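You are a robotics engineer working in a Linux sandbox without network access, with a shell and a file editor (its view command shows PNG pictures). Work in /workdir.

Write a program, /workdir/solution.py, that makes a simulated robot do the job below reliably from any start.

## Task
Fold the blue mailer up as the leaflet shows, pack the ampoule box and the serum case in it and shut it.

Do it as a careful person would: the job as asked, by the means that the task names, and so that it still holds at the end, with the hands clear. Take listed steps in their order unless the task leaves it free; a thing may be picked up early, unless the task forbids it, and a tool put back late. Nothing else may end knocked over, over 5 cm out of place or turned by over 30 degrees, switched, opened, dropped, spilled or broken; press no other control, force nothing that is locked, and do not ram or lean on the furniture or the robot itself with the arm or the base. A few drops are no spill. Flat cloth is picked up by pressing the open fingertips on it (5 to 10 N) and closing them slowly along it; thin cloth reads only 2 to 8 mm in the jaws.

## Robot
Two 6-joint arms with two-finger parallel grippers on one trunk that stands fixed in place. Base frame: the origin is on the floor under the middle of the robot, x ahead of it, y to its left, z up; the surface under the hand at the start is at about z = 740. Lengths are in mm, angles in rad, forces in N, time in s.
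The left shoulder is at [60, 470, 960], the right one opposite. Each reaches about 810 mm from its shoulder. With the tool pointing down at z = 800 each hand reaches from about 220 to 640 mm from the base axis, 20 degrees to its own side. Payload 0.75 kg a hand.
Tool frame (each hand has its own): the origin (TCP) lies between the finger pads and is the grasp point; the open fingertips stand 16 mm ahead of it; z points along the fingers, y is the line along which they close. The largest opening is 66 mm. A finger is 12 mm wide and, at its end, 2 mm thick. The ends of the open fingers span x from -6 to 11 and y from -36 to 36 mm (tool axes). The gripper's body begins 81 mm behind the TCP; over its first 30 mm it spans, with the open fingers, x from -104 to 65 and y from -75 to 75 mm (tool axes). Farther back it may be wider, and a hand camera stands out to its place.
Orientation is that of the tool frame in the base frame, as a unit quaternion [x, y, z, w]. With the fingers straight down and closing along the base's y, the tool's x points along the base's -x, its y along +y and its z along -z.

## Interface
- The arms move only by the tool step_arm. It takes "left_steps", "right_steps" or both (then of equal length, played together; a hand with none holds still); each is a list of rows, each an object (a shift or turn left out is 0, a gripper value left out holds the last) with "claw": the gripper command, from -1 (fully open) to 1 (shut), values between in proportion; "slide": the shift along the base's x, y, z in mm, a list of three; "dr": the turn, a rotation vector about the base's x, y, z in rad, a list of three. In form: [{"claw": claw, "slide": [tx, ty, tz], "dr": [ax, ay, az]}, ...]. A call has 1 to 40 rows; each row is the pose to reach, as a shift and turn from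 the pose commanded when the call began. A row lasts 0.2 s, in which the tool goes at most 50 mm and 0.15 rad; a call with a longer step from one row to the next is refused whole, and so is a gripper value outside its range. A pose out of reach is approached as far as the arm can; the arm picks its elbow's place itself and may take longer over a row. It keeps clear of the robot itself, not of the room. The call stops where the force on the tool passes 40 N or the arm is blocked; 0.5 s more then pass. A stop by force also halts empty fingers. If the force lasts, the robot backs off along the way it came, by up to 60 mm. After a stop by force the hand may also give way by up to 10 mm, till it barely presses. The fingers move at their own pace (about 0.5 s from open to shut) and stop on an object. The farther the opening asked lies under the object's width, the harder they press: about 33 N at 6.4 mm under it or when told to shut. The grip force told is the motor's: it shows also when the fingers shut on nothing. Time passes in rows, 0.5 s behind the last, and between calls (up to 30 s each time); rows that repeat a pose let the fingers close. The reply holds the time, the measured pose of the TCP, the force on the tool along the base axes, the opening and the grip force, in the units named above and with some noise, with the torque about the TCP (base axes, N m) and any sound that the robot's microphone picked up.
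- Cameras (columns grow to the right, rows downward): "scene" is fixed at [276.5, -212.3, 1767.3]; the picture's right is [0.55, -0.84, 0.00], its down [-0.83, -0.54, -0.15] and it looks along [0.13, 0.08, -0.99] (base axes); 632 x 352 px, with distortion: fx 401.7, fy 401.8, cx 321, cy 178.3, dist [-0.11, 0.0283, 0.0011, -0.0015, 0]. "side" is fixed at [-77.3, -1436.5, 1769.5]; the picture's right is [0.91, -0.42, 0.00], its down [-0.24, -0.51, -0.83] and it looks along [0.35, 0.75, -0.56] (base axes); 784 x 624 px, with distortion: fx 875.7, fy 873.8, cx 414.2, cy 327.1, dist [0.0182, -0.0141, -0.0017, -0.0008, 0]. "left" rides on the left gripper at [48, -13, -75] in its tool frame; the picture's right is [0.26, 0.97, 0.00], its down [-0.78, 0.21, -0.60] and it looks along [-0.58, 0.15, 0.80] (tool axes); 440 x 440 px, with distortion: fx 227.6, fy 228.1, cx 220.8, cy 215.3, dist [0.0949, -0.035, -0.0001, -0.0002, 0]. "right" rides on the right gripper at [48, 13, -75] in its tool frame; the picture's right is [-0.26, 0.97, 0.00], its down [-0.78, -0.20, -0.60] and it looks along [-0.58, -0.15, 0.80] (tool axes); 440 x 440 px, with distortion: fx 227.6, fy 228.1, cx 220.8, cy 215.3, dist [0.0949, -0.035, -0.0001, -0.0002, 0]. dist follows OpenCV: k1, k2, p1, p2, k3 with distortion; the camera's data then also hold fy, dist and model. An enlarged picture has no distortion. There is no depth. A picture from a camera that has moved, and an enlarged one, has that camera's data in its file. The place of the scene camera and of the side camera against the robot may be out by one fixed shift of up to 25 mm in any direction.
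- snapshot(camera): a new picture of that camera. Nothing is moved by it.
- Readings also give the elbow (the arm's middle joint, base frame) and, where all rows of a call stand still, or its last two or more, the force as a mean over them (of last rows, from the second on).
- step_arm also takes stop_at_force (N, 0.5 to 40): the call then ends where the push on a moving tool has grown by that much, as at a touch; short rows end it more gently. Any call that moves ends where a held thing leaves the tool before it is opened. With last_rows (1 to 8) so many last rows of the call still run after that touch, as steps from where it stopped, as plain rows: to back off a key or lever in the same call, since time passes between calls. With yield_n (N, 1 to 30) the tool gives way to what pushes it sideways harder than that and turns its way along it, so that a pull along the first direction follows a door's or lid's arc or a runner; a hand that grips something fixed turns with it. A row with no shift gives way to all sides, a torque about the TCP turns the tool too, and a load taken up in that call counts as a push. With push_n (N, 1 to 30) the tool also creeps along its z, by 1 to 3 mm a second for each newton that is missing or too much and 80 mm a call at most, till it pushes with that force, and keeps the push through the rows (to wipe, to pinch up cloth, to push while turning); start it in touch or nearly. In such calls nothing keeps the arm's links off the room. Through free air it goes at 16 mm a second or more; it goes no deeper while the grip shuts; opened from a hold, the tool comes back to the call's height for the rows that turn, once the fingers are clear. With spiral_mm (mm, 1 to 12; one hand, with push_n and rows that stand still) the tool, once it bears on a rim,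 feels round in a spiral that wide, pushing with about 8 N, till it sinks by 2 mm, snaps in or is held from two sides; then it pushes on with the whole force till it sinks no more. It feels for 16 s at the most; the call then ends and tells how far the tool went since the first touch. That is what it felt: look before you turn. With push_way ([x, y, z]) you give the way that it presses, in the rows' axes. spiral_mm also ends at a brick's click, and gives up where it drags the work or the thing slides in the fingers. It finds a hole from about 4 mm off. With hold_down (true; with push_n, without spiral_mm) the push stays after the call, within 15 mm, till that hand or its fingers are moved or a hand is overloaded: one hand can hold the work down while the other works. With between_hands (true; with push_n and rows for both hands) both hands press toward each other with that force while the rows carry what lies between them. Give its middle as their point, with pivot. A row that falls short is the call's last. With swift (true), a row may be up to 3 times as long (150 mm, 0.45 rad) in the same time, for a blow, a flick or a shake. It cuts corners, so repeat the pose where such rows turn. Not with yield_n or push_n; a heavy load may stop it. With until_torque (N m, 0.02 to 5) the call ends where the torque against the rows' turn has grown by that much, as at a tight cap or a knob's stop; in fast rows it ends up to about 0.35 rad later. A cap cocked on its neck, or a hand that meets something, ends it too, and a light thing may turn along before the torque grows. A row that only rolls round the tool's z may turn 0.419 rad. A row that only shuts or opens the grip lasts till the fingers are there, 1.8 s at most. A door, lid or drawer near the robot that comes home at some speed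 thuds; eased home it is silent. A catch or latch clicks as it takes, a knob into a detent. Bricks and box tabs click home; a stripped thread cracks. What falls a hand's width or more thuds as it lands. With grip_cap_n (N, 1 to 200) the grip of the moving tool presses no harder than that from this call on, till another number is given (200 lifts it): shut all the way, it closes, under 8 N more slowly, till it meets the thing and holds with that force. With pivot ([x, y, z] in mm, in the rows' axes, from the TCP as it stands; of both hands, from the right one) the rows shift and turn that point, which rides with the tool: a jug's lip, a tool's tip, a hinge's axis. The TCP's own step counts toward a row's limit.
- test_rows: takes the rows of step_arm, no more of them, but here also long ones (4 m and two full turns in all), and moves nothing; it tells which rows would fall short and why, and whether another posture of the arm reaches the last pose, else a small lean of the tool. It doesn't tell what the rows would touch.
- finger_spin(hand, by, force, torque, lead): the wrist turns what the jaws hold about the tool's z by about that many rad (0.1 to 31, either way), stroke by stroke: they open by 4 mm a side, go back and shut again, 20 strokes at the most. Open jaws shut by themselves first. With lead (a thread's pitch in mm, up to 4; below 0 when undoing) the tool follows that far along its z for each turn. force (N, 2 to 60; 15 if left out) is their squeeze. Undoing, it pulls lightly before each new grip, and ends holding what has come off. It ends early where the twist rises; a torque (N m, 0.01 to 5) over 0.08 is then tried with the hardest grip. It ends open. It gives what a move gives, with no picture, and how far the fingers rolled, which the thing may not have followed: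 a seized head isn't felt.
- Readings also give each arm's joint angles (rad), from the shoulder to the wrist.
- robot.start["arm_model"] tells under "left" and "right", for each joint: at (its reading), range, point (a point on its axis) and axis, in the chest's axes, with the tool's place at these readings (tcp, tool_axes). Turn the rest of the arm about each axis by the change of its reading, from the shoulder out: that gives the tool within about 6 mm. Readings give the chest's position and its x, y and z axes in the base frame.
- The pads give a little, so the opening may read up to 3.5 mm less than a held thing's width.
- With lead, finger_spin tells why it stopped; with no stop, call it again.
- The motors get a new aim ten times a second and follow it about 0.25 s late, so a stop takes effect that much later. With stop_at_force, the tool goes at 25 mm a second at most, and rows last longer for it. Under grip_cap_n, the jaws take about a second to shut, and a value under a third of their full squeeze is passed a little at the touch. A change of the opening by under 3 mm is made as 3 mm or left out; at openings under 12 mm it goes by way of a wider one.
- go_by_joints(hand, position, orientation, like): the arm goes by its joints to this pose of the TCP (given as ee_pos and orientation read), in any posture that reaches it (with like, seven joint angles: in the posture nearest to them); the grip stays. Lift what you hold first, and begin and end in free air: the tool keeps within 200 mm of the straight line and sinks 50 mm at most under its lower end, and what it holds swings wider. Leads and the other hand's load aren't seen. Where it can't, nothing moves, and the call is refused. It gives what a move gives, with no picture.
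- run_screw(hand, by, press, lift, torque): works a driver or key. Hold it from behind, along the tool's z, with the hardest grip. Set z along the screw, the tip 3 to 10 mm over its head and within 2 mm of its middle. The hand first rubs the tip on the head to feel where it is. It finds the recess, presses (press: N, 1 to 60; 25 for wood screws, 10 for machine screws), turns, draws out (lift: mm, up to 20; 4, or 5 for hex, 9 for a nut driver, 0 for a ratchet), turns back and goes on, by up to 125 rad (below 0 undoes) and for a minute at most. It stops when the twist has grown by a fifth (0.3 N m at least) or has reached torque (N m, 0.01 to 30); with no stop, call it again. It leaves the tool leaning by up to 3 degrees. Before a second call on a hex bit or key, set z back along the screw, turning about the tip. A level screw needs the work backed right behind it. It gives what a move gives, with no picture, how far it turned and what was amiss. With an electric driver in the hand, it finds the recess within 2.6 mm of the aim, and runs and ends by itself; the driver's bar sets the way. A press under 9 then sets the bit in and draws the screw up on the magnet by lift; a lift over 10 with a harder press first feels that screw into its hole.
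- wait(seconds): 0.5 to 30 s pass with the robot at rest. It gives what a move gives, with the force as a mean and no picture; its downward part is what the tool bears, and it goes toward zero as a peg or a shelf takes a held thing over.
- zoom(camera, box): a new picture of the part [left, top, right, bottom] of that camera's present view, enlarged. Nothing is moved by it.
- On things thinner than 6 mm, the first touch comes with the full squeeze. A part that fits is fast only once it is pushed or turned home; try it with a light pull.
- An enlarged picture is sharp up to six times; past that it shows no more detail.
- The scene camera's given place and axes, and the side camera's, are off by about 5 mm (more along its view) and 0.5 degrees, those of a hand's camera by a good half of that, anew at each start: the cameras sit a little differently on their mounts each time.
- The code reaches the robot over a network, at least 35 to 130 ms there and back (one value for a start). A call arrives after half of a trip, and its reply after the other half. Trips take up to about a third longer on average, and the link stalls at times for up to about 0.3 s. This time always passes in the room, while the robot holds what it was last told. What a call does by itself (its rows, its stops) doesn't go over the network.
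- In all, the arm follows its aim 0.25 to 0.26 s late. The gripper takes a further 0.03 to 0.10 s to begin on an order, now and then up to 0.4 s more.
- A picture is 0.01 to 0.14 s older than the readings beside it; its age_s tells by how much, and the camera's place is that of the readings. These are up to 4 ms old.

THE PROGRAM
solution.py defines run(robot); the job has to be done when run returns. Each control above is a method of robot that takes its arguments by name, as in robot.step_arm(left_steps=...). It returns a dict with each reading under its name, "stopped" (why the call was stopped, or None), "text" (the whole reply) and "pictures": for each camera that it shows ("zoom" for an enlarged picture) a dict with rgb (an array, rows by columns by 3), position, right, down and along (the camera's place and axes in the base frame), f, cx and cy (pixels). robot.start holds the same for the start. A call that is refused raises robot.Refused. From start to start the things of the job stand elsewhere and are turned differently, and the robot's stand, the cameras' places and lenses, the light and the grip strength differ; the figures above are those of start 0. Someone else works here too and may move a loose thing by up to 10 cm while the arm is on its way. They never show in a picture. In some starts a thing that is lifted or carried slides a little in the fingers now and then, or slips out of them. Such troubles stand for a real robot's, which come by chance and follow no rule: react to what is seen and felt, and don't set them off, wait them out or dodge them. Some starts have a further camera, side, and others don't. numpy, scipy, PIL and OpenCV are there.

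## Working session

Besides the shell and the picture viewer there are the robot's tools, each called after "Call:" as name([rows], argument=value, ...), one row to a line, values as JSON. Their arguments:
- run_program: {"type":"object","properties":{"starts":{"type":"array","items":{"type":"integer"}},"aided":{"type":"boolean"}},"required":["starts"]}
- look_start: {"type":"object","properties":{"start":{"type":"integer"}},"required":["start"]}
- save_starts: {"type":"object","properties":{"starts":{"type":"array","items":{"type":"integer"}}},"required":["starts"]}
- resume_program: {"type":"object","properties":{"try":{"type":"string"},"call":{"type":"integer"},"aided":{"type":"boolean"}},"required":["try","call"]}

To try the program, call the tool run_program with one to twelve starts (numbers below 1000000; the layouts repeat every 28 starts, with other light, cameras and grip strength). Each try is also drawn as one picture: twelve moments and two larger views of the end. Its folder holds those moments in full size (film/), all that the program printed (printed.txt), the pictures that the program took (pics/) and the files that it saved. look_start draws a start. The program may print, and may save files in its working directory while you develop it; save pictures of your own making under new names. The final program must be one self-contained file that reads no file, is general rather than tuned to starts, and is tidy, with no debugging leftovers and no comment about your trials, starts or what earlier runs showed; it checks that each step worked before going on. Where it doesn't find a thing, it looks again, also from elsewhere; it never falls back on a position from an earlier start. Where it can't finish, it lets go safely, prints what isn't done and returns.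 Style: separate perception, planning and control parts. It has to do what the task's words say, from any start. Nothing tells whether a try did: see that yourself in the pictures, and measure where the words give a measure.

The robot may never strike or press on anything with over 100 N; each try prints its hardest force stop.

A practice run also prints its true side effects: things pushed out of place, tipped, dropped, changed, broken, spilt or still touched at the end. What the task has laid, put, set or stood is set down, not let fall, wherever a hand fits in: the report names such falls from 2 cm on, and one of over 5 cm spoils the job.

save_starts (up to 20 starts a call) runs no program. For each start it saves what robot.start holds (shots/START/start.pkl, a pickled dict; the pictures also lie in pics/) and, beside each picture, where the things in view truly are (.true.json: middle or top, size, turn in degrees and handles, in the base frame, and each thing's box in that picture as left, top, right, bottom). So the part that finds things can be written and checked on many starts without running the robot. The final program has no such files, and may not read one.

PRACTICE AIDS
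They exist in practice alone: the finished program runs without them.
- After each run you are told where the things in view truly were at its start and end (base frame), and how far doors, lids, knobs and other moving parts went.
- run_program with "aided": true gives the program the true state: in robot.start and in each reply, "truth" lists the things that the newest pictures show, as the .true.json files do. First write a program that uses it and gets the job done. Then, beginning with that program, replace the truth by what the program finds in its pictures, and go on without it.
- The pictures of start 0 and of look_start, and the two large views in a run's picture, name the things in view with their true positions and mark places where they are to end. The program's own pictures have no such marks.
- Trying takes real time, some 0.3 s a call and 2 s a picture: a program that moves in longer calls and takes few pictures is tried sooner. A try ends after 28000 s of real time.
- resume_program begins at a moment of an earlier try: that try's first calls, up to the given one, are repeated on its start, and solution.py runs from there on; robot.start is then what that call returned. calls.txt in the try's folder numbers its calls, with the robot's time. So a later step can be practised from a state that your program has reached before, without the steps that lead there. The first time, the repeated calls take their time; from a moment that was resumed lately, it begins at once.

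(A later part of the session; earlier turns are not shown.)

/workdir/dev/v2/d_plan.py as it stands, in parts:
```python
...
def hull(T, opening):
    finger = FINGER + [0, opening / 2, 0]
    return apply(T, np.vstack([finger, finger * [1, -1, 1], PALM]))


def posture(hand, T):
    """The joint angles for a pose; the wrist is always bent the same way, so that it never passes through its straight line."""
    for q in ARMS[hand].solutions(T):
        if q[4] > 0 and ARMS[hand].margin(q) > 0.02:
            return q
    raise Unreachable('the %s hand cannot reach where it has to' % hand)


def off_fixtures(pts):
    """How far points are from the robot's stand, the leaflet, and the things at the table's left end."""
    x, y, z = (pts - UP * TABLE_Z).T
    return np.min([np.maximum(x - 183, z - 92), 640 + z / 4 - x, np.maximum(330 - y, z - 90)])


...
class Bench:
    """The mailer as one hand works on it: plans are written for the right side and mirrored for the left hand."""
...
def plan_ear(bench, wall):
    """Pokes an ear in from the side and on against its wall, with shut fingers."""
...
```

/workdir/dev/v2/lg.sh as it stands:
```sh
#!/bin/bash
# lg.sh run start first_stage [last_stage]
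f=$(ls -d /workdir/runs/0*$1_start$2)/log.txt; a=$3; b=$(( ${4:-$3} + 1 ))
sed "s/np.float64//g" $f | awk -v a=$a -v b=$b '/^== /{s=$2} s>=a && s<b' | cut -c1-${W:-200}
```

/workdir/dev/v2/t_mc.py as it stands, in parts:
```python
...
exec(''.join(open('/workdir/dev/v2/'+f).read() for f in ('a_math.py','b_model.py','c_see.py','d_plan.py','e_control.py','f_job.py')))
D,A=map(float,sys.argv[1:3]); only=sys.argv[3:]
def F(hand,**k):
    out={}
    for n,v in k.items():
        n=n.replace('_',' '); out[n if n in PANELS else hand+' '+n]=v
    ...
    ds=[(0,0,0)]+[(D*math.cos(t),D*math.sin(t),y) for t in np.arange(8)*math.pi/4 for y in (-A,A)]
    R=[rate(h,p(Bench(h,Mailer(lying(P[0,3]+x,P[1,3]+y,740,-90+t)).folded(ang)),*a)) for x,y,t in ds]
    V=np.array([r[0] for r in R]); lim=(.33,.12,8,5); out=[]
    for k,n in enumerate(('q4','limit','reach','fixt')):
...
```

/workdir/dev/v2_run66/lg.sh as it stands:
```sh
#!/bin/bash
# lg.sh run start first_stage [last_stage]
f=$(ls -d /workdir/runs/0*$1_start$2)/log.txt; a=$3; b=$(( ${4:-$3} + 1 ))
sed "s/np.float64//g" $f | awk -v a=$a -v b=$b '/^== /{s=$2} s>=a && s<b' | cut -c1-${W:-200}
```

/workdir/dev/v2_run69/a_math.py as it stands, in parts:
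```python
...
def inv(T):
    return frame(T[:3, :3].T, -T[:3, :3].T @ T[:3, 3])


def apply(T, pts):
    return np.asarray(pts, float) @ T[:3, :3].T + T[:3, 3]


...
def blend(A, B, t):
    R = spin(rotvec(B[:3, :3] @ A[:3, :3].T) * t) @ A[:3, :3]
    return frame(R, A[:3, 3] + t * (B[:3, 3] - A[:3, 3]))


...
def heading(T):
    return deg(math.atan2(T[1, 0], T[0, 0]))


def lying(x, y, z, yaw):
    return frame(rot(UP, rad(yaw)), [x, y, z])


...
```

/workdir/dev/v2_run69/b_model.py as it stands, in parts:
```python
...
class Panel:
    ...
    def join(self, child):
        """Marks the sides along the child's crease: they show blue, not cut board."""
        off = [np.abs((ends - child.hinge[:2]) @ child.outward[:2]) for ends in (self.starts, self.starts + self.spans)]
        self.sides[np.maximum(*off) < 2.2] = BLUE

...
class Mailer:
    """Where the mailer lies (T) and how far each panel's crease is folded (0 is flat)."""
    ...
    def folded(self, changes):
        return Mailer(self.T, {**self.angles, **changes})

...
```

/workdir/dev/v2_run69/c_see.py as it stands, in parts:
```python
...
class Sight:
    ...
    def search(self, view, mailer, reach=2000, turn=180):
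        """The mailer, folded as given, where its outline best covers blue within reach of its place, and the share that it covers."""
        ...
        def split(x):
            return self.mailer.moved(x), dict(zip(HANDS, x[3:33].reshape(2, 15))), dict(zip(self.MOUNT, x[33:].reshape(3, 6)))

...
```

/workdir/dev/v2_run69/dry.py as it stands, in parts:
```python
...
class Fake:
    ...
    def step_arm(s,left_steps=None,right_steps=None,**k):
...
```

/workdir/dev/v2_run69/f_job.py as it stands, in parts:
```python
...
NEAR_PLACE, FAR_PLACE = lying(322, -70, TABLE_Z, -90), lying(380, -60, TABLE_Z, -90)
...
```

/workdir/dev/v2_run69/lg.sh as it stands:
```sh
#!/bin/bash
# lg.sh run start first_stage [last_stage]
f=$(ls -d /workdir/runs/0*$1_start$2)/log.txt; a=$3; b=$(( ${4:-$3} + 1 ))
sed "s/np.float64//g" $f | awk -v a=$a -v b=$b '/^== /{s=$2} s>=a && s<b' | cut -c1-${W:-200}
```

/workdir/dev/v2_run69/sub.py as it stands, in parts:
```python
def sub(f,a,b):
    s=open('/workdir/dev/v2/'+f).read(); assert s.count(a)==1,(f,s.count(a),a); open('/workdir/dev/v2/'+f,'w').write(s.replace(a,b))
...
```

```bash
cd /workdir/dev/v2; W=150 ./lg.sh 69 1 6 | sed -E 's/ v[0-9] sh .* at / at /' | tail -n 22 | head -14; grep -E "^3[3-6][0-9] l .*work" /workdir/runs/069_start1/strokes.txt | cut -c1-140 | head -14; python3 t_mc.py 11 4
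```

```text
 330 look l at 373 -61 -85 err -0.5 4.2 0.4 back=61/61 LBE=26/26
 330 > left ear ('back',)
 337 look l at 373 -61 -85 err -0.5 3.7 0.3 back=50/50 LBE=74/76
 340 look l at 372 -61 -85 err -1.1 4.1 0.2 front=57/55 LFE=-0/-0
 340 > left ear ('front',)
 347 look l at 371 -62 -85 err -1.6 3.3 0.2 front=57/55 LFE=-0/-0
 347 > left ear ('front',)
 354 look l at 372 -63 -85 err -1.3 2.4 0.2 front=56/55 LFE=-0/-0
 354 > left ear ('front',)
 361 look l at 372 -63 -85 err -1.2 2.3 0.2 front=56/55 LFE=-0/-0
 361 > left ear ('front',)
 368 look l at 372 -63 -85 err -1.4 2.1 0.2 front=56/55 LFE=0/-0
 368 > left ear ('front',)
 375 look l at 372 -63 -85 err -1.2 2.1 0.2 front=56/55 LFE=0/-0
332 l fold/work 0 tcp [-132.7   97.5   44.8] off [1.1 0.2 0.7] F [-5.1 -4.7  4.3] op 0.0 other 21
333 l fold/work 1 tcp [-74.8  52.5  46.4] off [ 0.6 -2.7 -0.5] F [-7.3 -5.1  5.2] op 0.0 other 21
334 l fold/work 2 tcp [-182.3   36.4   99.5] off [ 1.2 -0.8 -1.6] F [ 5.6  5.9 -5.7] op 0.0 other 22
342 l fold/work 0 tcp [-171.3  -98.9   62.6] off [-37.5   1.8  21.3] F [-5.  -4.1  3.9] op 0.0 other 22
343 l fold/work 1 tcp [-171.1  -99.    62.3] off [-95.9 -42.   15.4] F [-5.9 -4.2  3.3] op 0.0 other 22
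344 l fold/work 2 tcp [-278.8  -73.7  131.6] off [-95.  -30.3  29.6] F [ 4.9  5.3 -3.8] op 0.0 other 22
349 l fold/work 0 tcp [-245.9 -117.6  119.4] off [-112.   -16.9   78.2] F [-5.4 -2.3  3.1] op 0.0 other 22
350 l fold/work 1 tcp [-200.1  -69.6  117.6] off [-124.9  -12.5   70.7] F [-5.2 -5.2  2.7] op 0.0 other 22
351 l fold/work 2 tcp [-300.5  -52.5  185.7] off [-116.8   -9.    83.6] F [ 4.6  6.  -2.7] op 0.0 other 21
356 l fold/work 0 tcp [-252.2 -115.1  123.4] off [-118.4  -14.2   82.5] F [-5.8 -2.1  3.2] op 0.0 other 20
357 l fold/work 1 tcp [-206.7  -73.4  122.4] off [-131.5  -16.    75.5] F [-4.5 -3.7  3.8] op 0.0 other 21
358 l fold/work 2 tcp [-305.1  -55.8  191.7] off [-121.3  -11.9   89.5] F [ 4.4  6.3 -2.3] op 0.0 other 21
363 l fold/work 0 tcp [-255.9 -107.2  130.3] off [-122.1   -6.3   89.4] F [-6.6 -2.7  3.9] op 0.0 other 21
364 l fold/work 1 tcp [-209.8  -84.5  127.3] off [-134.6  -27.1   80.4] F [-4.9 -4.   2.6] op 0.0 other 21
left plan_ear ('front',) {'back': 50} fixt 16.93->-8.72 (stroke 1 at -11,0,4; 5 of 16)
left plan_ear ('front',) {'back': 66} fixt 25.26->-0.40 (stroke 1 at -11,0,4; 3 of 16)
left plan_raise_side () {'back': 88} q4 0.38->0.29 (stroke 3 at -7,-7,4; 8 of 16)
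left plan_bend_wing (-25,) {'back': 88, 'left outer': 90, 'left wing': 15} reach 20.55->-1.00 (stroke 4 at 11,0,-4; 4 of 16)
right plan_pry ('inner',) {} limit 0.22->0.10 (stroke 5 at 0,-11,4; 3 of 16)
right plan_ear ('front',) {'back': 50} limit 0.12->0.02 (stroke 1 at -7,-7,-4; 8 of 16); fixt 16.93->-8.72 (stroke 1 at -11,0,-4; 5 of 16)
right plan_ear ('front',) {'back': 66} limit 0.19->0.09 (stroke 1 at -7,-7,-4; 4 of 16); fixt 25.26->-0.40 (stroke 1 at -11,0,-4; 3 of 16)
right plan_roll_side () {'back': 88, 'right outer': 31} q4 0.25->0.20 (stroke 1 at -7,-7,-4; 16 of 16); limit 0.20->-0.01 (stroke 0 at 0,-11,4; 8 of 16)
right plan_roll_side () {'back': 88, 'right outer': 48} q4 0.31->0.26 (stroke 2 at -7,-7,-4; 10 of 16); limit 0.28->0.05 (stroke 2 at 0,-11,4; 4 of 16)
right plan_pry ('front',) {'back': 30} limit 0.21->0.11 (stroke 5 at -11,0,-4; 3 of 16); fixt 9.52->0.77 (stroke 2 at -11,0,-4; 6 of 16)
right plan_front () {'back': 30} fixt 12.34->-0.72 (stroke 2 at -11,0,-4; 3 of 16)
right <lambda> () {'back': 88, 'right outer': 90} limit 0.26->0.10 (stroke 5 at -11,0,-4; 3 of 16)
right <lambda> () {'back': 88, 'right outer': 90, 'lid': 50} limit 0.26->0.10 (stroke 5 at -11,0,-4; 3 of 16)
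left <lambda> ('floor middle',) {} limit 0.17->0.10 (stroke 2 at 7,-7,4; 3 of 16); reach 20.10->7.92 (stroke 0 at 7,-7,4; 1 of 16)
```

```bash
cd /workdir/dev/v2; cat > /tmp/e.py <<'EOF'
from sub import *
sub('t_mc.py', "D,A=map(float,sys.argv[1:3]); only=sys.argv[3:]", "D,A=map(float,sys.argv[1:3]); only=sys.argv[3:]\nimport os\nif os.environ.get('FAR'): x,y,t=eval(os.environ['FAR']); FAR_PLACE=lying(x,y,740,t)\nif os.environ.get('NEAR'): x,y,t=eval(os.environ['NEAR']); NEAR_PLACE=lying(x,y,740,t)")
sub('t_mc.py', "740,-90+t)", "740,heading(P)+t)")
sub('t_mc.py', "lim=(.33,.12,8,5)", "lim=(.25,.1,8,10)")
EOF
PYTHONPATH=. python3 /tmp/e.py
python3 - <<'EOF'
exec(''.join(open('/workdir/dev/v2/'+f).read() for f in ('a_math.py','b_model.py','c_see.py','d_plan.py')))
import re,glob
np.set_printoptions(precision=2, suppress=True, linewidth=200)
m=Mailer(lying(372,-61,740,-85)).folded({'front':57,'back':50})
p=plan_ear(Bench('left',m),'front')
for t in (0,.25,.5,1):
    T=blend(p[0].poses[0],p[1].poses[0],t); print(apply(inv(m.T),T[:3,3]),off_fixtures(hull(T,0)),posture('left',T))
m=Mailer(lying(380,-60,740,-90)).folded({'front':55,'back':50})
print(posture('right',plan_ear(Bench('right',m),'front')[1].poses[0]))
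W=[]
for f in glob.glob('/workdir/runs/06[679]_*/strokes.txt'):
    for l in open(f):
        g=re.search(r'off \[(.*?)\] F \[(.*?)\]',l); o,F=(np.linalg.norm([float(x) for x in k.split()]) for k in g.groups())
        W.append((o-F,o,F,f[14:25],l[:34]))
W.sort(reverse=True); W=[w for w in W if w[3]!='069_start1/']
for w in W[:8]: print(np.array(w[:3]),w[3:])
EOF
for P in "388,-50,-91" "390,-45,-90" ; do echo $P; FAR=$P python3 t_mc.py 11 4 & done; wait
```

```text
[-183.82 -100.57   66.43] 4.593502895314373 [ 0.85  0.4   2.42  2.33  0.66 -2.84]
[-171.32 -100.57   60.18] -1.6564971046856272 [ 0.88  0.43  2.38  2.36  0.65 -2.85]
[-158.82 -100.57   53.93] -7.906497104685627 [ 0.9   0.47  2.34  2.38  0.64 -2.85]
[-133.82 -100.57   41.43] -8.385399385702527 [ 0.94  0.54  2.25  2.43  0.62 -2.85]
[ 0.51  0.48  2.49  1.98  0.83 -2.94]
[28.41 39.14 10.73] ('069_start10', '155 l guarded/withdraw 0 tcp [-75.')
[26.55 38.18 11.63] ('069_start5/', '93 l guarded/withdraw 0 tcp [-190.')
[24.44 32.6   8.15] ('069_start3/', '451 r guarded/withdraw 0 tcp [130.')
[23.61 43.82 20.21] ('069_start10', '190 l hold/press 1 tcp [-47.9 189.')
[23.36 42.93 19.57] ('069_start12', '168 l hold/press 1 tcp [-44.2 186.')
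[23.27 42.23 18.97] ('069_start7/', '184 l hold/press 1 tcp [-47.9 189.')
[21.59 27.08  5.5 ] ('069_start2/', '481 r guarded/withdraw 0 tcp [131.')
[21.45 32.42 10.97] ('069_start0/', '537 l act/trim 0 tcp [-66.2   0.3 ')
388,-50,-91
390,-45,-90
left plan_pry ('inner',) {} fixt 32.50->5.52 (stroke 2 at -11,0,4; 3 of 16)
left plan_ear ('front',) {'back': 50} fixt 29.04->1.93 (stroke 1 at -11,0,4; 3 of 16)
left plan_raise_side () {'back': 88} fixt 11.13->5.39 (stroke 1 at 0,11,-4; 6 of 16)
left plan_bend_wing (-25,) {'back': 88, 'left outer': 90, 'left wing': 15} reach 18.08->-1.00 (stroke 4 at 11,0,-4; 5 of 16)
right plan_pry ('inner',) {} fixt 32.50->5.52 (stroke 2 at -11,0,-4; 3 of 16)
right plan_ear ('front',) {'back': 50} limit 0.14->0.05 (stroke 1 at -7,-7,-4; 6 of 16); fixt 20.62->-4.34 (stroke 1 at -11,0,-4; 5 of 16)
right plan_ear ('front',) {'back': 66} fixt 28.95->3.96 (stroke 1 at -11,0,-4; 3 of 16)
right plan_roll_side () {'back': 88, 'right outer': 31} q4 0.27->0.22 (stroke 1 at -7,-7,-4; 5 of 16); limit 0.28->0.06 (stroke 0 at 0,-11,4; 3 of 16)
right plan_pry ('front',) {'back': 30} fixt 16.54->3.76 (stroke 5 at -11,0,-4; 4 of 16)
right plan_front () {'back': 30} fixt 18.49->5.66 (stroke 2 at -11,0,-4; 3 of 16)
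right <lambda> () {'back': 88, 'right outer': 90} limit 0.25->0.10 (stroke 5 at -11,0,-4; 1 of 16)
right <lambda> () {'back': 88, 'right outer': 90, 'lid': 50} limit 0.25->0.10 (stroke 5 at -11,0,-4; 1 of 16)
left <lambda> ('floor front',) {} fixt 20.71->9.39 (stroke 2 at -11,0,4; 1 of 16)
left plan_pry ('inner',) {} fixt 32.50->5.52 (stroke 2 at -11,0,4; 3 of 16)
left plan_ear ('front',) {'back': 50} fixt 26.93->0.05 (stroke 1 at -11,0,4; 3 of 16)
left plan_ear ('front',) {'back': 66} fixt 35.26->8.36 (stroke 1 at -11,0,4; 1 of 16)
left plan_raise_side () {'back': 88} fixt 11.13->0.71 (stroke 1 at 0,11,-4; 6 of 16)
left plan_bend_wing (-25,) {'back': 88, 'left outer': 90, 'left wing': 15} reach 22.82->-1.00 (stroke 4 at 7,-7,-4; 3 of 16)
right plan_pry ('inner',) {} fixt 32.50->5.52 (stroke 2 at -11,0,-4; 3 of 16)
right plan_ear ('front',) {'back': 50} limit 0.17->0.07 (stroke 1 at -7,-7,-4; 4 of 16); fixt 26.93->0.05 (stroke 1 at -11,0,-4; 3 of 16)
right plan_ear ('front',) {'back': 66} fixt 35.26->8.36 (stroke 1 at -11,0,-4; 1 of 16)
right plan_roll_side () {'back': 88, 'right outer': 31} q4 0.28->0.23 (stroke 1 at -7,-7,-4; 3 of 16); limit 0.26->0.05 (stroke 0 at 0,-11,4; 4 of 16)
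right plan_pry ('front',) {'back': 30} fixt 18.57->4.96 (stroke 5 at -11,0,-4; 4 of 16)
right plan_front () {'back': 30} fixt 22.05->7.24 (stroke 1 at -11,0,-4; 3 of 16)
left <lambda> ('floor front',) {} fixt 20.71->9.39 (stroke 2 at -11,0,4; 1 of 16)
```

```bash
cd /workdir/dev/v2; W=190 ./lg.sh 69 2 8 | sed -E 's/ v[0-9] sh .* at / at /' | tail -n 9; awk '$1>=455 && $1<=500' /workdir/runs/069_start2/strokes.txt | grep -E "roll|seat" | cut -c1-140; for s in 3 5 6 8 12; do W=100 ./lg.sh 69 $s 7 8 | grep -E "rolls|heard|seat|STOP" | tr '\n' '|' | tr -s ' '; echo; done;  awk '$1>=400 && $1<=480' /workdir/runs/069_start8/strokes.txt | grep -E "roll|seat" | cut -c1-140
```

```text
 463 look l at 381 -56 -89 err 0.6 0.2 -0.5 front=88/87 back=87/87 LW=-1/0 LO=46/? LI=45/44 *RO=95/90
 463 > left rolls
 463 > left roll_side 
   STOPPED call 476 stopped in row 2 (left hand): the force on the tool passed its limit at 40 N (the readings are from after the  [3.7, -5.1, 0.1] [-2.4, -1.4, 3.3] ['act', 'g', 'roll', 'pe
 476 WITHDRAW stopped in row 2 (left hand): the force on the tool passed its limit at 40 N (the readings
 486 look r at 381 -56 -90 err -0.2 1.4 -0.8 *LFE=82/90
 486 > right holds wall top
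 493 look l at 381 -56 -90 err 0.3 0.7 -0.6 front=87/88 back=87/88 *LFE=81/90 LW=-0/0 LO=89/? LI=180/? *RO=95/90
 493 > left seat 
465 l roll/work 0 tcp [-190.9   -5.5  100. ] off [ 0.3 -0.4 -1.2] F [-5.4 -4.2  2.3] op 66.1 other 21
466 l roll/work 1 tcp [-87.1  -4.9  48.4] off [2.  1.4 1.4] F [-8.5 -5.2  3.6] op 66.1 other 20
467 l roll/work 2 tcp [-88.5  -5.1  38.6] off [2.5 2.1 6.2] F [7.6 3.4 0.9] op 8.8 other 23
468 l act/roll 0 tcp [-90.   -5.2  37.9] off [ 5.9  5.1 14.6] F [10.5  5.5  6.8] op 8.4 other 22
469 l act/roll 1 tcp [-90.5  -5.1  37.5] off [11.1  8.5 24.5] F [10.   6.1 12.2] op 8.4 other 23
470 l act/roll 2 tcp [-91.3  -4.4  37.6] off [17.3 13.6 37.7] F [ 8.7  5.1 28.8] op 8.8 other 22
471 l act/roll 0 tcp [-76.   -6.1  42. ] off [-1.   0.2 -2.9] F [-11.9  -5.6   1.1] op 41.6 other 23
472 l act/roll 1 tcp [-88.6  -4.9  35.5] off [2.4 2.3 3. ] F [11.4  5.5 -3.2] op 8.8 other 22
473 l act/roll 0 tcp [-89.7  -5.5  35.1] off [ 6.2  4.8 11.9] F [15.7  8.9  1.6] op 8.0 other 23
474 l act/roll 1 tcp [-91.1  -5.8  34.8] off [10.6  7.8 21.8] F [17.2  9.2  5.4] op 8.4 other 22
475 l act/roll 2 tcp [-91.3  -6.2  34.6] off [17.3 11.8 34.8] F [ 9.3  5.  27.5] op 8.8 other 20
476 l act/roll 0 tcp [-98.  -10.6  19.3] off [0. 0. 0.] F [5.1 3.7 0.1] op 34.3 other 4
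495 l roll_side/work 0 tcp [-90.1  -6.1  83.9] off [-3.1  0.2 -6.1] F [1.8 2.1 3.1] op 0.0 other 23
496 l roll_side/work 1 tcp [-90.2  -6.3  80.4] off [ 8.2  9.6 29. ] F [ 5.8  7.  24.6] op 0.0 other 19
497 l roll_side/work 2 tcp [-199.8  -26.5  125.3] off [ 0.2 -0.2  0.4] F [ 8.   5.2 -1.7] op 0.0 other 22
 390 > right rolls| call 397 heard: click, click| 402 > right seat | 438 > left rolls| STOPPED call 446 stopped in row 2 (left hand): the force on the tool passed its limit at 40 N (th| 464 > left seat | call 467 heard: click, click|
 401 > right rolls| call 408 heard: click, click| 413 > right seat | 460 > left rolls| call 467 heard: click, click| 472 > left seat |
 428 > right rolls| call 435 heard: click, click| 440 > right seat | 507 > left rolls| 529 > left seat | call 532 heard: click, click|
 400 > right rolls| call 407 heard: click, click| 412 > right seat | 440 > left rolls| call 447 heard: click, click| 456 > left seat |
 395 > right rolls| call 402 heard: click, click| 407 > right seat | 445 > left rolls| call 452 heard: click, click| 457 > left seat |
402 r roll/work 0 tcp [225.3  -3.8  77.8] off [-0.7  1.4  0.9] F [ 3.9 -4.8  2.5] op 66.0 other 9
403 r roll/work 1 tcp [86.3 -4.6 49.9] off [-2.8  1.7  2.9] F [ 5.1 -3.8  4.5] op 66.0 other 8
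404 r roll/work 2 tcp [86.3 -6.2 40.8] off [-4.4  1.   7.4] F [-5.5  1.4  0. ] op 8.7 other 10
405 r act/roll 0 tcp [87.2 -6.1 40.3] off [-7.8  4.3 13.6] F [-8.6  5.8  8. ] op 8.4 other 9
406 r act/roll 1 tcp [88.9 -6.  39.3] off [-11.1   8.   20.5] F [-10.8   5.7  12.2] op 8.4 other 9
407 r act/roll 2 tcp [88.7 -5.3 38.6] off [-17.   13.4  29.7] F [-5.1  1.1 37. ] op 9.0 other 7
408 r act/roll 0 tcp [90.1 -5.6 40. ] off [-0.9  0.7 -0.9] F [-0.8  0.7 -4.8] op 30.0 other 9
409 r act/roll 1 tcp [220.7 -27.8 130.3] off [-0.8 -1.5  0.4] F [-4.4  5.4 -1.9] op 30.0 other 9
414 r roll_side/work 0 tcp [88.4 -7.8 88.1] off [ 1.4 -1.5 -1.8] F [-0.5  2.   2.1] op 0.0 other 8
415 r roll_side/work 1 tcp [88.3 -7.8 81.2] off [-8.6  8.8 22. ] F [-1.4  4.4 21.6] op 0.0 other 8
416 r roll_side/work 2 tcp [198.1 -26.2 125.2] off [-1.9  0.1  0.3] F [-4.6  5.8 -1.1] op 0.0 other 8
442 l roll/work 0 tcp [-189.6   -5.   100.3] off [ 0.4  0.2 -1.3] F [-5.1 -4.9  1.3] op 66.0 other 22
443 l roll/work 1 tcp [-87.3  -6.3  48.7] off [1.7 0.  1.7] F [-6.4 -4.2  3.7] op 66.0 other 22
444 l roll/work 2 tcp [-88.2  -6.7  39.8] off [2.7 0.5 7.3] F [-0.4 -1.1  1.4] op 9.0 other 23
445 l act/roll 0 tcp [-89.9  -6.6  39.1] off [ 5.9  3.9 16. ] F [7.7 4.5 9.2] op 8.4 other 23
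446 l act/roll 1 tcp [-89.9  -6.5  40.1] off [11.6  7.5 27.4] F [10.5  7.6 13.5] op 8.4 other 23
447 l act/roll 2 tcp [-90.9  -5.9  38.1] off [17.5 12.8 38.7] F [ 8.   4.8 32.8] op 8.7 other 21
448 l act/roll 0 tcp [-89.5  -7.2  43.7] off [ 1.5 -0.9  2.8] F [-3.2 -1.9 -0.8] op 29.7 other 23
449 l act/roll 1 tcp [-220.7  -27.1  128.4] off [ 0.8 -0.8 -1.5] F [ 7.2  5.1 -2.1] op 29.7 other 22
458 l roll_side/work 0 tcp [-87.6  -7.4  87.5] off [-0.6 -1.1 -2.4] F [1.2 0.4 3. ] op 0.0 other 23
459 l roll_side/work 1 tcp [-87.7  -7.7  81.1] off [10.4  8.8 30.2] F [ 3.5  3.8 20.8] op 0.0 other 21
460 l roll_side/work 2 tcp [-199.8  -25.4  125.8] off [0.2 0.9 0.9] F [ 7.1  5.2 -1.5] op 0.0 other 23
```

```bash
cd /workdir/dev/v2; for s in 3 6; do W=170 ./lg.sh 69 $s 8 | sed -E 's/ v[0-9] sh .* at / at /' | grep -B1 "rolls" | head -1; grep -E "^[0-9]+ l .*(roll|seat)" /workdir/runs/069_start$s/strokes.txt | cut -c1-130; done; for s in 5 12 8; do W=170 ./lg.sh 69 $s 8 | sed -E 's/ v[0-9] sh .* at / at /' | grep -B1 "rolls" | head -1;  grep -E "^[0-9]+ l .*(roll)" /workdir/runs/069_start$s/strokes.txt | cut -c1-130 | sed -n '3p;6p'; done
```

```text
 438 look l at 388 -60 -91 err 2.6 -4.0 -0.2 front=88/88 back=87/88 LW=-0/0 LO=46/? LI=47/45 *RO=96/90
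440 l roll/work 0 tcp [-188.2   -5.6  101.2] off [ 0.3 -0.4 -1.2] F [-5.8 -4.3  2.2] op 66.0 other 23
441 l roll/work 1 tcp [-86.8  -5.9  49.4] off [2.3 0.4 2.3] F [-8.3 -3.5  4.4] op 66.0 other 21
442 l roll/work 2 tcp [-88.6  -5.7  37.4] off [2.4 1.5 4.9] F [ 5.2  2.3 -0.8] op 8.8 other 25
443 l act/roll 0 tcp [-89.1  -5.8  37.6] off [ 6.7  4.8 14.6] F [10.1  6.   6.2] op 8.1 other 24
444 l act/roll 1 tcp [-89.9  -5.8  37.7] off [11.6  8.3 25.1] F [10.6  7.3 10.5] op 8.4 other 24
445 l act/roll 2 tcp [-91.   -5.4  36.9] off [17.3 13.5 37.7] F [ 8.9  4.5 30. ] op 8.8 other 22
446 l act/roll 0 tcp [-99.7 -11.   21.2] off [0. 0. 0.] F [-3.2 -2.3  0.6] op 29.5 other 3
466 l roll_side/work 0 tcp [-91.   -5.4  85.8] off [-4.   0.9 -4.1] F [1.3 0.4 2. ] op 0.0 other 25
467 l roll_side/work 1 tcp [-90.1  -6.1  82.6] off [ 8.  10.5 31.9] F [ 1.8  3.8 24.8] op 0.0 other 23
468 l roll_side/work 2 tcp [-200.   -26.5  123.6] off [-0.  -0.2 -1.3] F [ 7.3  5.1 -1.9] op 0.0 other 25
 507 look l at 380 -75 -90 err 0.2 -2.0 0.3 front=88/88 back=87/87 LW=-1/0 LO=47/? LI=46/45
509 l roll/work 0 tcp [-188.4   -4.7  101. ] off [ 0.1  0.4 -1.4] F [-6.9 -5.4  1.8] op 66.1 other 22
510 l roll/work 1 tcp [-87.6  -6.4  49.3] off [ 1.5 -0.1  2.3] F [-9.2 -5.   3.7] op 66.1 other 22
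511 l roll/work 2 tcp [-88.5  -7.8  38.4] off [ 2.4 -0.7  6.1] F [9.  4.8 0.2] op 8.8 other 23
512 l act/roll 0 tcp [-89.5  -7.3  38.5] off [ 6.4  3.1 15.8] F [10.4  4.7  8.9] op 8.4 other 22
513 l act/roll 1 tcp [-90.2  -7.8  37.5] off [11.6  5.8 25.5] F [11.8  5.5 12.6] op 8.4 other 22
514 l act/roll 2 tcp [-90.6  -7.5  37.2] off [18.4 10.6 38.8] F [12.2  6.  25.8] op 8.8 other 22
515 l act/roll 0 tcp [-75.6  -7.9  43.9] off [-0.6 -1.6 -1. ] F [-11.9  -6.2   2.1] op 41.6 other 23
516 l act/roll 1 tcp [-88.3  -8.6  32. ] off [ 2.7 -1.5 -0.3] F [15.8  7.5 -0.4] op 8.8 other 22
517 l act/roll 0 tcp [-89.4  -8.5  31.9] off [6.5 1.8 9.2] F [14.2  8.3  2. ] op 8.4 other 23
518 l act/roll 1 tcp [-90.2  -8.6  32. ] off [11.6  5.  20. ] F [17.1  9.4  6.1] op 8.4 other 22
519 l act/roll 2 tcp [-90.3  -8.5  31.8] off [18.6  9.6 33.4] F [14.7  7.2 18.7] op 8.8 other 21
520 l act/roll 0 tcp [-75.1  -7.2  43. ] off [-0.1 -0.9 -1.9] F [-11.2  -5.9   0.5] op 41.6 other 23
521 l act/roll 1 tcp [-88.9  -8.2  32. ] off [ 2.  -1.  -0.3] F [14.8  7.   0.3] op 8.8 other 23
522 l act/roll 0 tcp [-89.2  -7.8  32.5] off [6.8 2.5 9.8] F [7.8 3.6 0.7] op 8.4 other 22
523 l act/roll 1 tcp [-90.1  -8.1  32.4] off [11.7  5.5 20.4] F [16.   8.5  8.1] op 8.4 other 22
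524 l act/roll 2 tcp [-90.6  -8.   32.9] off [18.4 10.1 34.6] F [14.2  7.7 20.3] op 8.8 other 22
525 l act/roll 0 tcp [-78.6  -5.9  40.2] off [-0.6  0.4 -0.7] F [-11.4  -6.    2. ] op 55.6 other 25
526 l act/roll 1 tcp [-221.4  -27.5  129.2] off [ 0.1 -1.2 -0.8] F [ 7.6  5.5 -2. ] op 55.6 other 25
531 l roll_side/work 0 tcp [-87.5  -7.6  87.6] off [-0.5 -1.3 -2.3] F [2. 2. 3.] op 0.0 other 22
532 l roll_side/work 1 tcp [-87.1  -8.3  81.5] off [11.3  7.7 31.6] F [ 3.7  4.  21.8] op 0.0 other 22
533 l roll_side/work 2 tcp [-200.   -26.2  124.7] off [-0.   0.1 -0.3] F [ 7.3  5.5 -2.1] op 0.0 other 22
 460 look l at 370 -46 -85 err 4.4 2.5 1.0 front=88/88 back=87/88 LW=-0/0 LO=47/? LI=42/46
464 l roll/work 2 tcp [-88.6  -6.   38.9] off [2.4 1.  6.1] F [8.9 3.2 1.9] op 9.0 other 24
467 l act/roll 2 tcp [-91.2  -4.9  35.9] off [17.8 11.  33.5] F [11.7  5.2 26.6] op 9.0 other 24
 445 look l at 385 -67 -89 err 3.8 2.1 1.2 front=88/88 back=87/87 LW=-1/0 LO=47/? LI=47/46 *RO=96/90
449 l roll/work 2 tcp [-89.   -5.5  40.6] off [1.9 1.6 8.3] F [8.2 2.5 4.6] op 9.0 other 24
452 l act/roll 2 tcp [-91.3  -5.2  38.8] off [17.7 12.7 40.4] F [ 6.2  2.4 27.7] op 8.9 other 23
 440 look l at 386 -56 -91 err 3.3 -0.0 0.1 front=87/88 back=88/88 LW=0/0 LO=46/? LI=46/45
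444 l roll/work 2 tcp [-88.2  -6.7  39.8] off [2.7 0.5 7.3] F [-0.4 -1.1  1.4] op 9.0 other 23
447 l act/roll 2 tcp [-90.9  -5.9  38.1] off [17.5 12.8 38.7] F [ 8.   4.8 32.8] op 8.7 other 21
```

```bash
cd /workdir/dev/v2; cat > /workdir/solution.py <<'EOF'
def run(robot):
    r = robot.step_arm(right_steps=[{'slide': [45 * (k + 1), 0, 0]} for k in range(10)])
    print('A', r['stopped'], '|', [l for l in r['text'].splitlines() if not l.startswith(('left_', 'right_', 'chest'))], [k for k in r if not k.startswith(('left', 'right'))])
    r = robot.step_arm(left_steps=[{'slide': [-20 * (k + 1), 0, -20 * (k + 1)]} for k in range(11)])
    print('B', r['stopped'], '|', [l for l in r['text'].splitlines() if not l.startswith(('left_', 'right_', 'chest'))], r['left_ee_pos'])
EOF
```

```text
(no output)
```

Call:
run_program(starts=[0], aided=true)

```text
start 0: the program ran to its end; ended at 5 s after 2 calls; force stops 0; side effects: none; picture: runs/072_start0/film.png
truly, at the start (base frame, mm): blue mailer middle [371.0, -151.0, 741.0], turned -114.0 degrees; ampoule box middle [436.0, 139.0, 749.0], turned 101.0 degrees; blue mailer inside top [374.0, -153.0, 743.0], turned -114.0 degrees; serum case middle [310.0, -441.0, 749.0], turned 141.0 degrees; blue mailer right back ear middle [405.0, -293.0, 741.0], turned to 0.0 degrees (shut 90.0, open 0.0); blue mailer right lid wing middle [492.0, -318.0, 741.0], turned to 0.0 degrees (shut 90.0, open 0.0); blue mailer right inner wall middle [294.0, -326.0, 741.0], turned to 0.0 degrees (shut 90.0, open 0.0); blue mailer right wall top middle [307.0, -296.0, 741.0], turned to 0.0 degrees (shut 90.0, open 0.0); blue mailer right outer wall middle [321.0, -265.0, 741.0], turned to -0.0 degrees (shut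 90.0, open 0.0); blue mailer back wall middle [453.0, -187.0, 741.0], turned to -0.0 degrees (shut 90.0, open 0.0); blue mailer lid middle [533.0, -222.0, 741.0], turned to -0.0 degrees (shut 90.0, open 0.0); blue mailer left front ear middle [336.0, -9.0, 741.0], turned to -0.0 degrees (shut 90.0, open 0.0); blue mailer right front ear middle [243.0, -222.0, 741.0], turned to -0.0 degrees (shut 90.0, open 0.0); blue mailer front wall middle [289.0, -115.0, 741.0], turned to 0.0 degrees (shut 90.0, open 0.0); blue mailer tuck flap middle [610.0, -256.0, 741.0], turned to -0.0 degrees (shut 90.0, open 0.0); blue mailer left outer wall middle [420.0, -37.0, 741.0], turned to -0.0 degrees (shut 90.0, open 0.0)
truly, at the end (base frame, mm): blue mailer middle [371.0, -151.0, 741.0], turned -114.0 degrees; ampoule box middle [436.0, 139.0, 749.0], turned 101.0 degrees; blue mailer inside top [374.0, -153.0, 743.0], turned -114.0 degrees; serum case middle [310.0, -441.0, 749.0], turned 141.0 degrees; blue mailer tuck flap middle [610.0, -256.0, 741.0], turned to -0.0 degrees (shut 90.0, open 0.0); mailer leaflet middle [788.0, -238.0, 873.0], turned -90.0 degrees; blue mailer front wall middle [289.0, -115.0, 741.0], turned to 0.0 degrees (shut 90.0, open 0.0); blue mailer right lid wing middle [492.0, -318.0, 741.0], turned to 0.0 degrees (shut 90.0, open 0.0); blue mailer left front ear middle [336.0, -9.0, 741.0], turned to -0.0 degrees (shut 90.0, open 0.0); blue mailer lid middle [533.0, -222.0, 741.0], turned to -0.0 degrees (shut 90.0, open 0.0); blue mailer right front ear middle [243.0, -222.0, 741.0], turned to -0.0 degrees (shut 90.0, open 0.0); blue mailer right back ear middle [405.0, -293.0, 741.0], turned to 0.0 degrees (shut 90.0, open 0.0); blue mailer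 back wall middle [453.0, -187.0, 741.0], turned to -0.0 degrees (shut 90.0, open 0.0); blue mailer left lid wing middle [576.0, -127.0, 741.0], turned to 0.0 degrees (shut 90.0, open 0.0); blue mailer left outer wall middle [420.0, -37.0, 741.0], turned to -0.0 degrees (shut 90.0, open 0.0); blue mailer left wall top middle [434.0, -6.0, 741.0], turned to 0.0 degrees (shut 90.0, open 0.0)
truly, parts that move: blue mailer right back ear turns from 90 (shut) to 0 (open) degrees: 0 at the start, 0 to 0 on the way, 0 at the end; blue mailer right lid wing turns from 90 (shut) to 0 (open) degrees: 0 at the start, 0 to 0 on the way, 0 at the end; blue mailer right inner wall turns from 90 (shut) to 0 (open) degrees: 0 at the start, 0 to 0 on the way, 0 at the end; blue mailer right wall top turns from 90 (shut) to 0 (open) degrees: 0 at the start, 0 to 0 on the way, 0 at the end; blue mailer right outer wall turns from 90 (shut) to 0 (open) degrees: -0 at the start, -0 to -0 on the way, -0 at the end; blue mailer back wall turns from 90 (shut) to 0 (open) degrees: -0 at the start, -0 to -0 on the way, -0 at the end; blue mailer lid turns from 90 (shut) to 0 (open) degrees: -0 at the start, -0 to -0 on the way, -0 at the end; blue mailer left front ear turns from 90 (shut) to 0 (open) degrees: -0 at the start, -0 to -0 on the way, -0 at the end
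A None | ['time: 1.8', 'right hand out of reach, approached as far as the arm can: row 5 (row 5: the arm is stretched; short by 15.0 mm and 0.0 rad)', "right joints allow a turn about the tool's z of: [2.793, -3.142]"] ['stopped', 'text', 'time', 'chest position', 'chest axes', 'truth', 'pictures']
B None | ['time: 4.5', "left hand out of reach, approached as far as the arm can: row 11 (row 11: the arm would meet the robot's body; short by 23.0 mm and 0.0 rad)", "left joints allow a turn about the tool's z of: [4.538, -1.396]"] [87.1, -3.8, 852.6]
```

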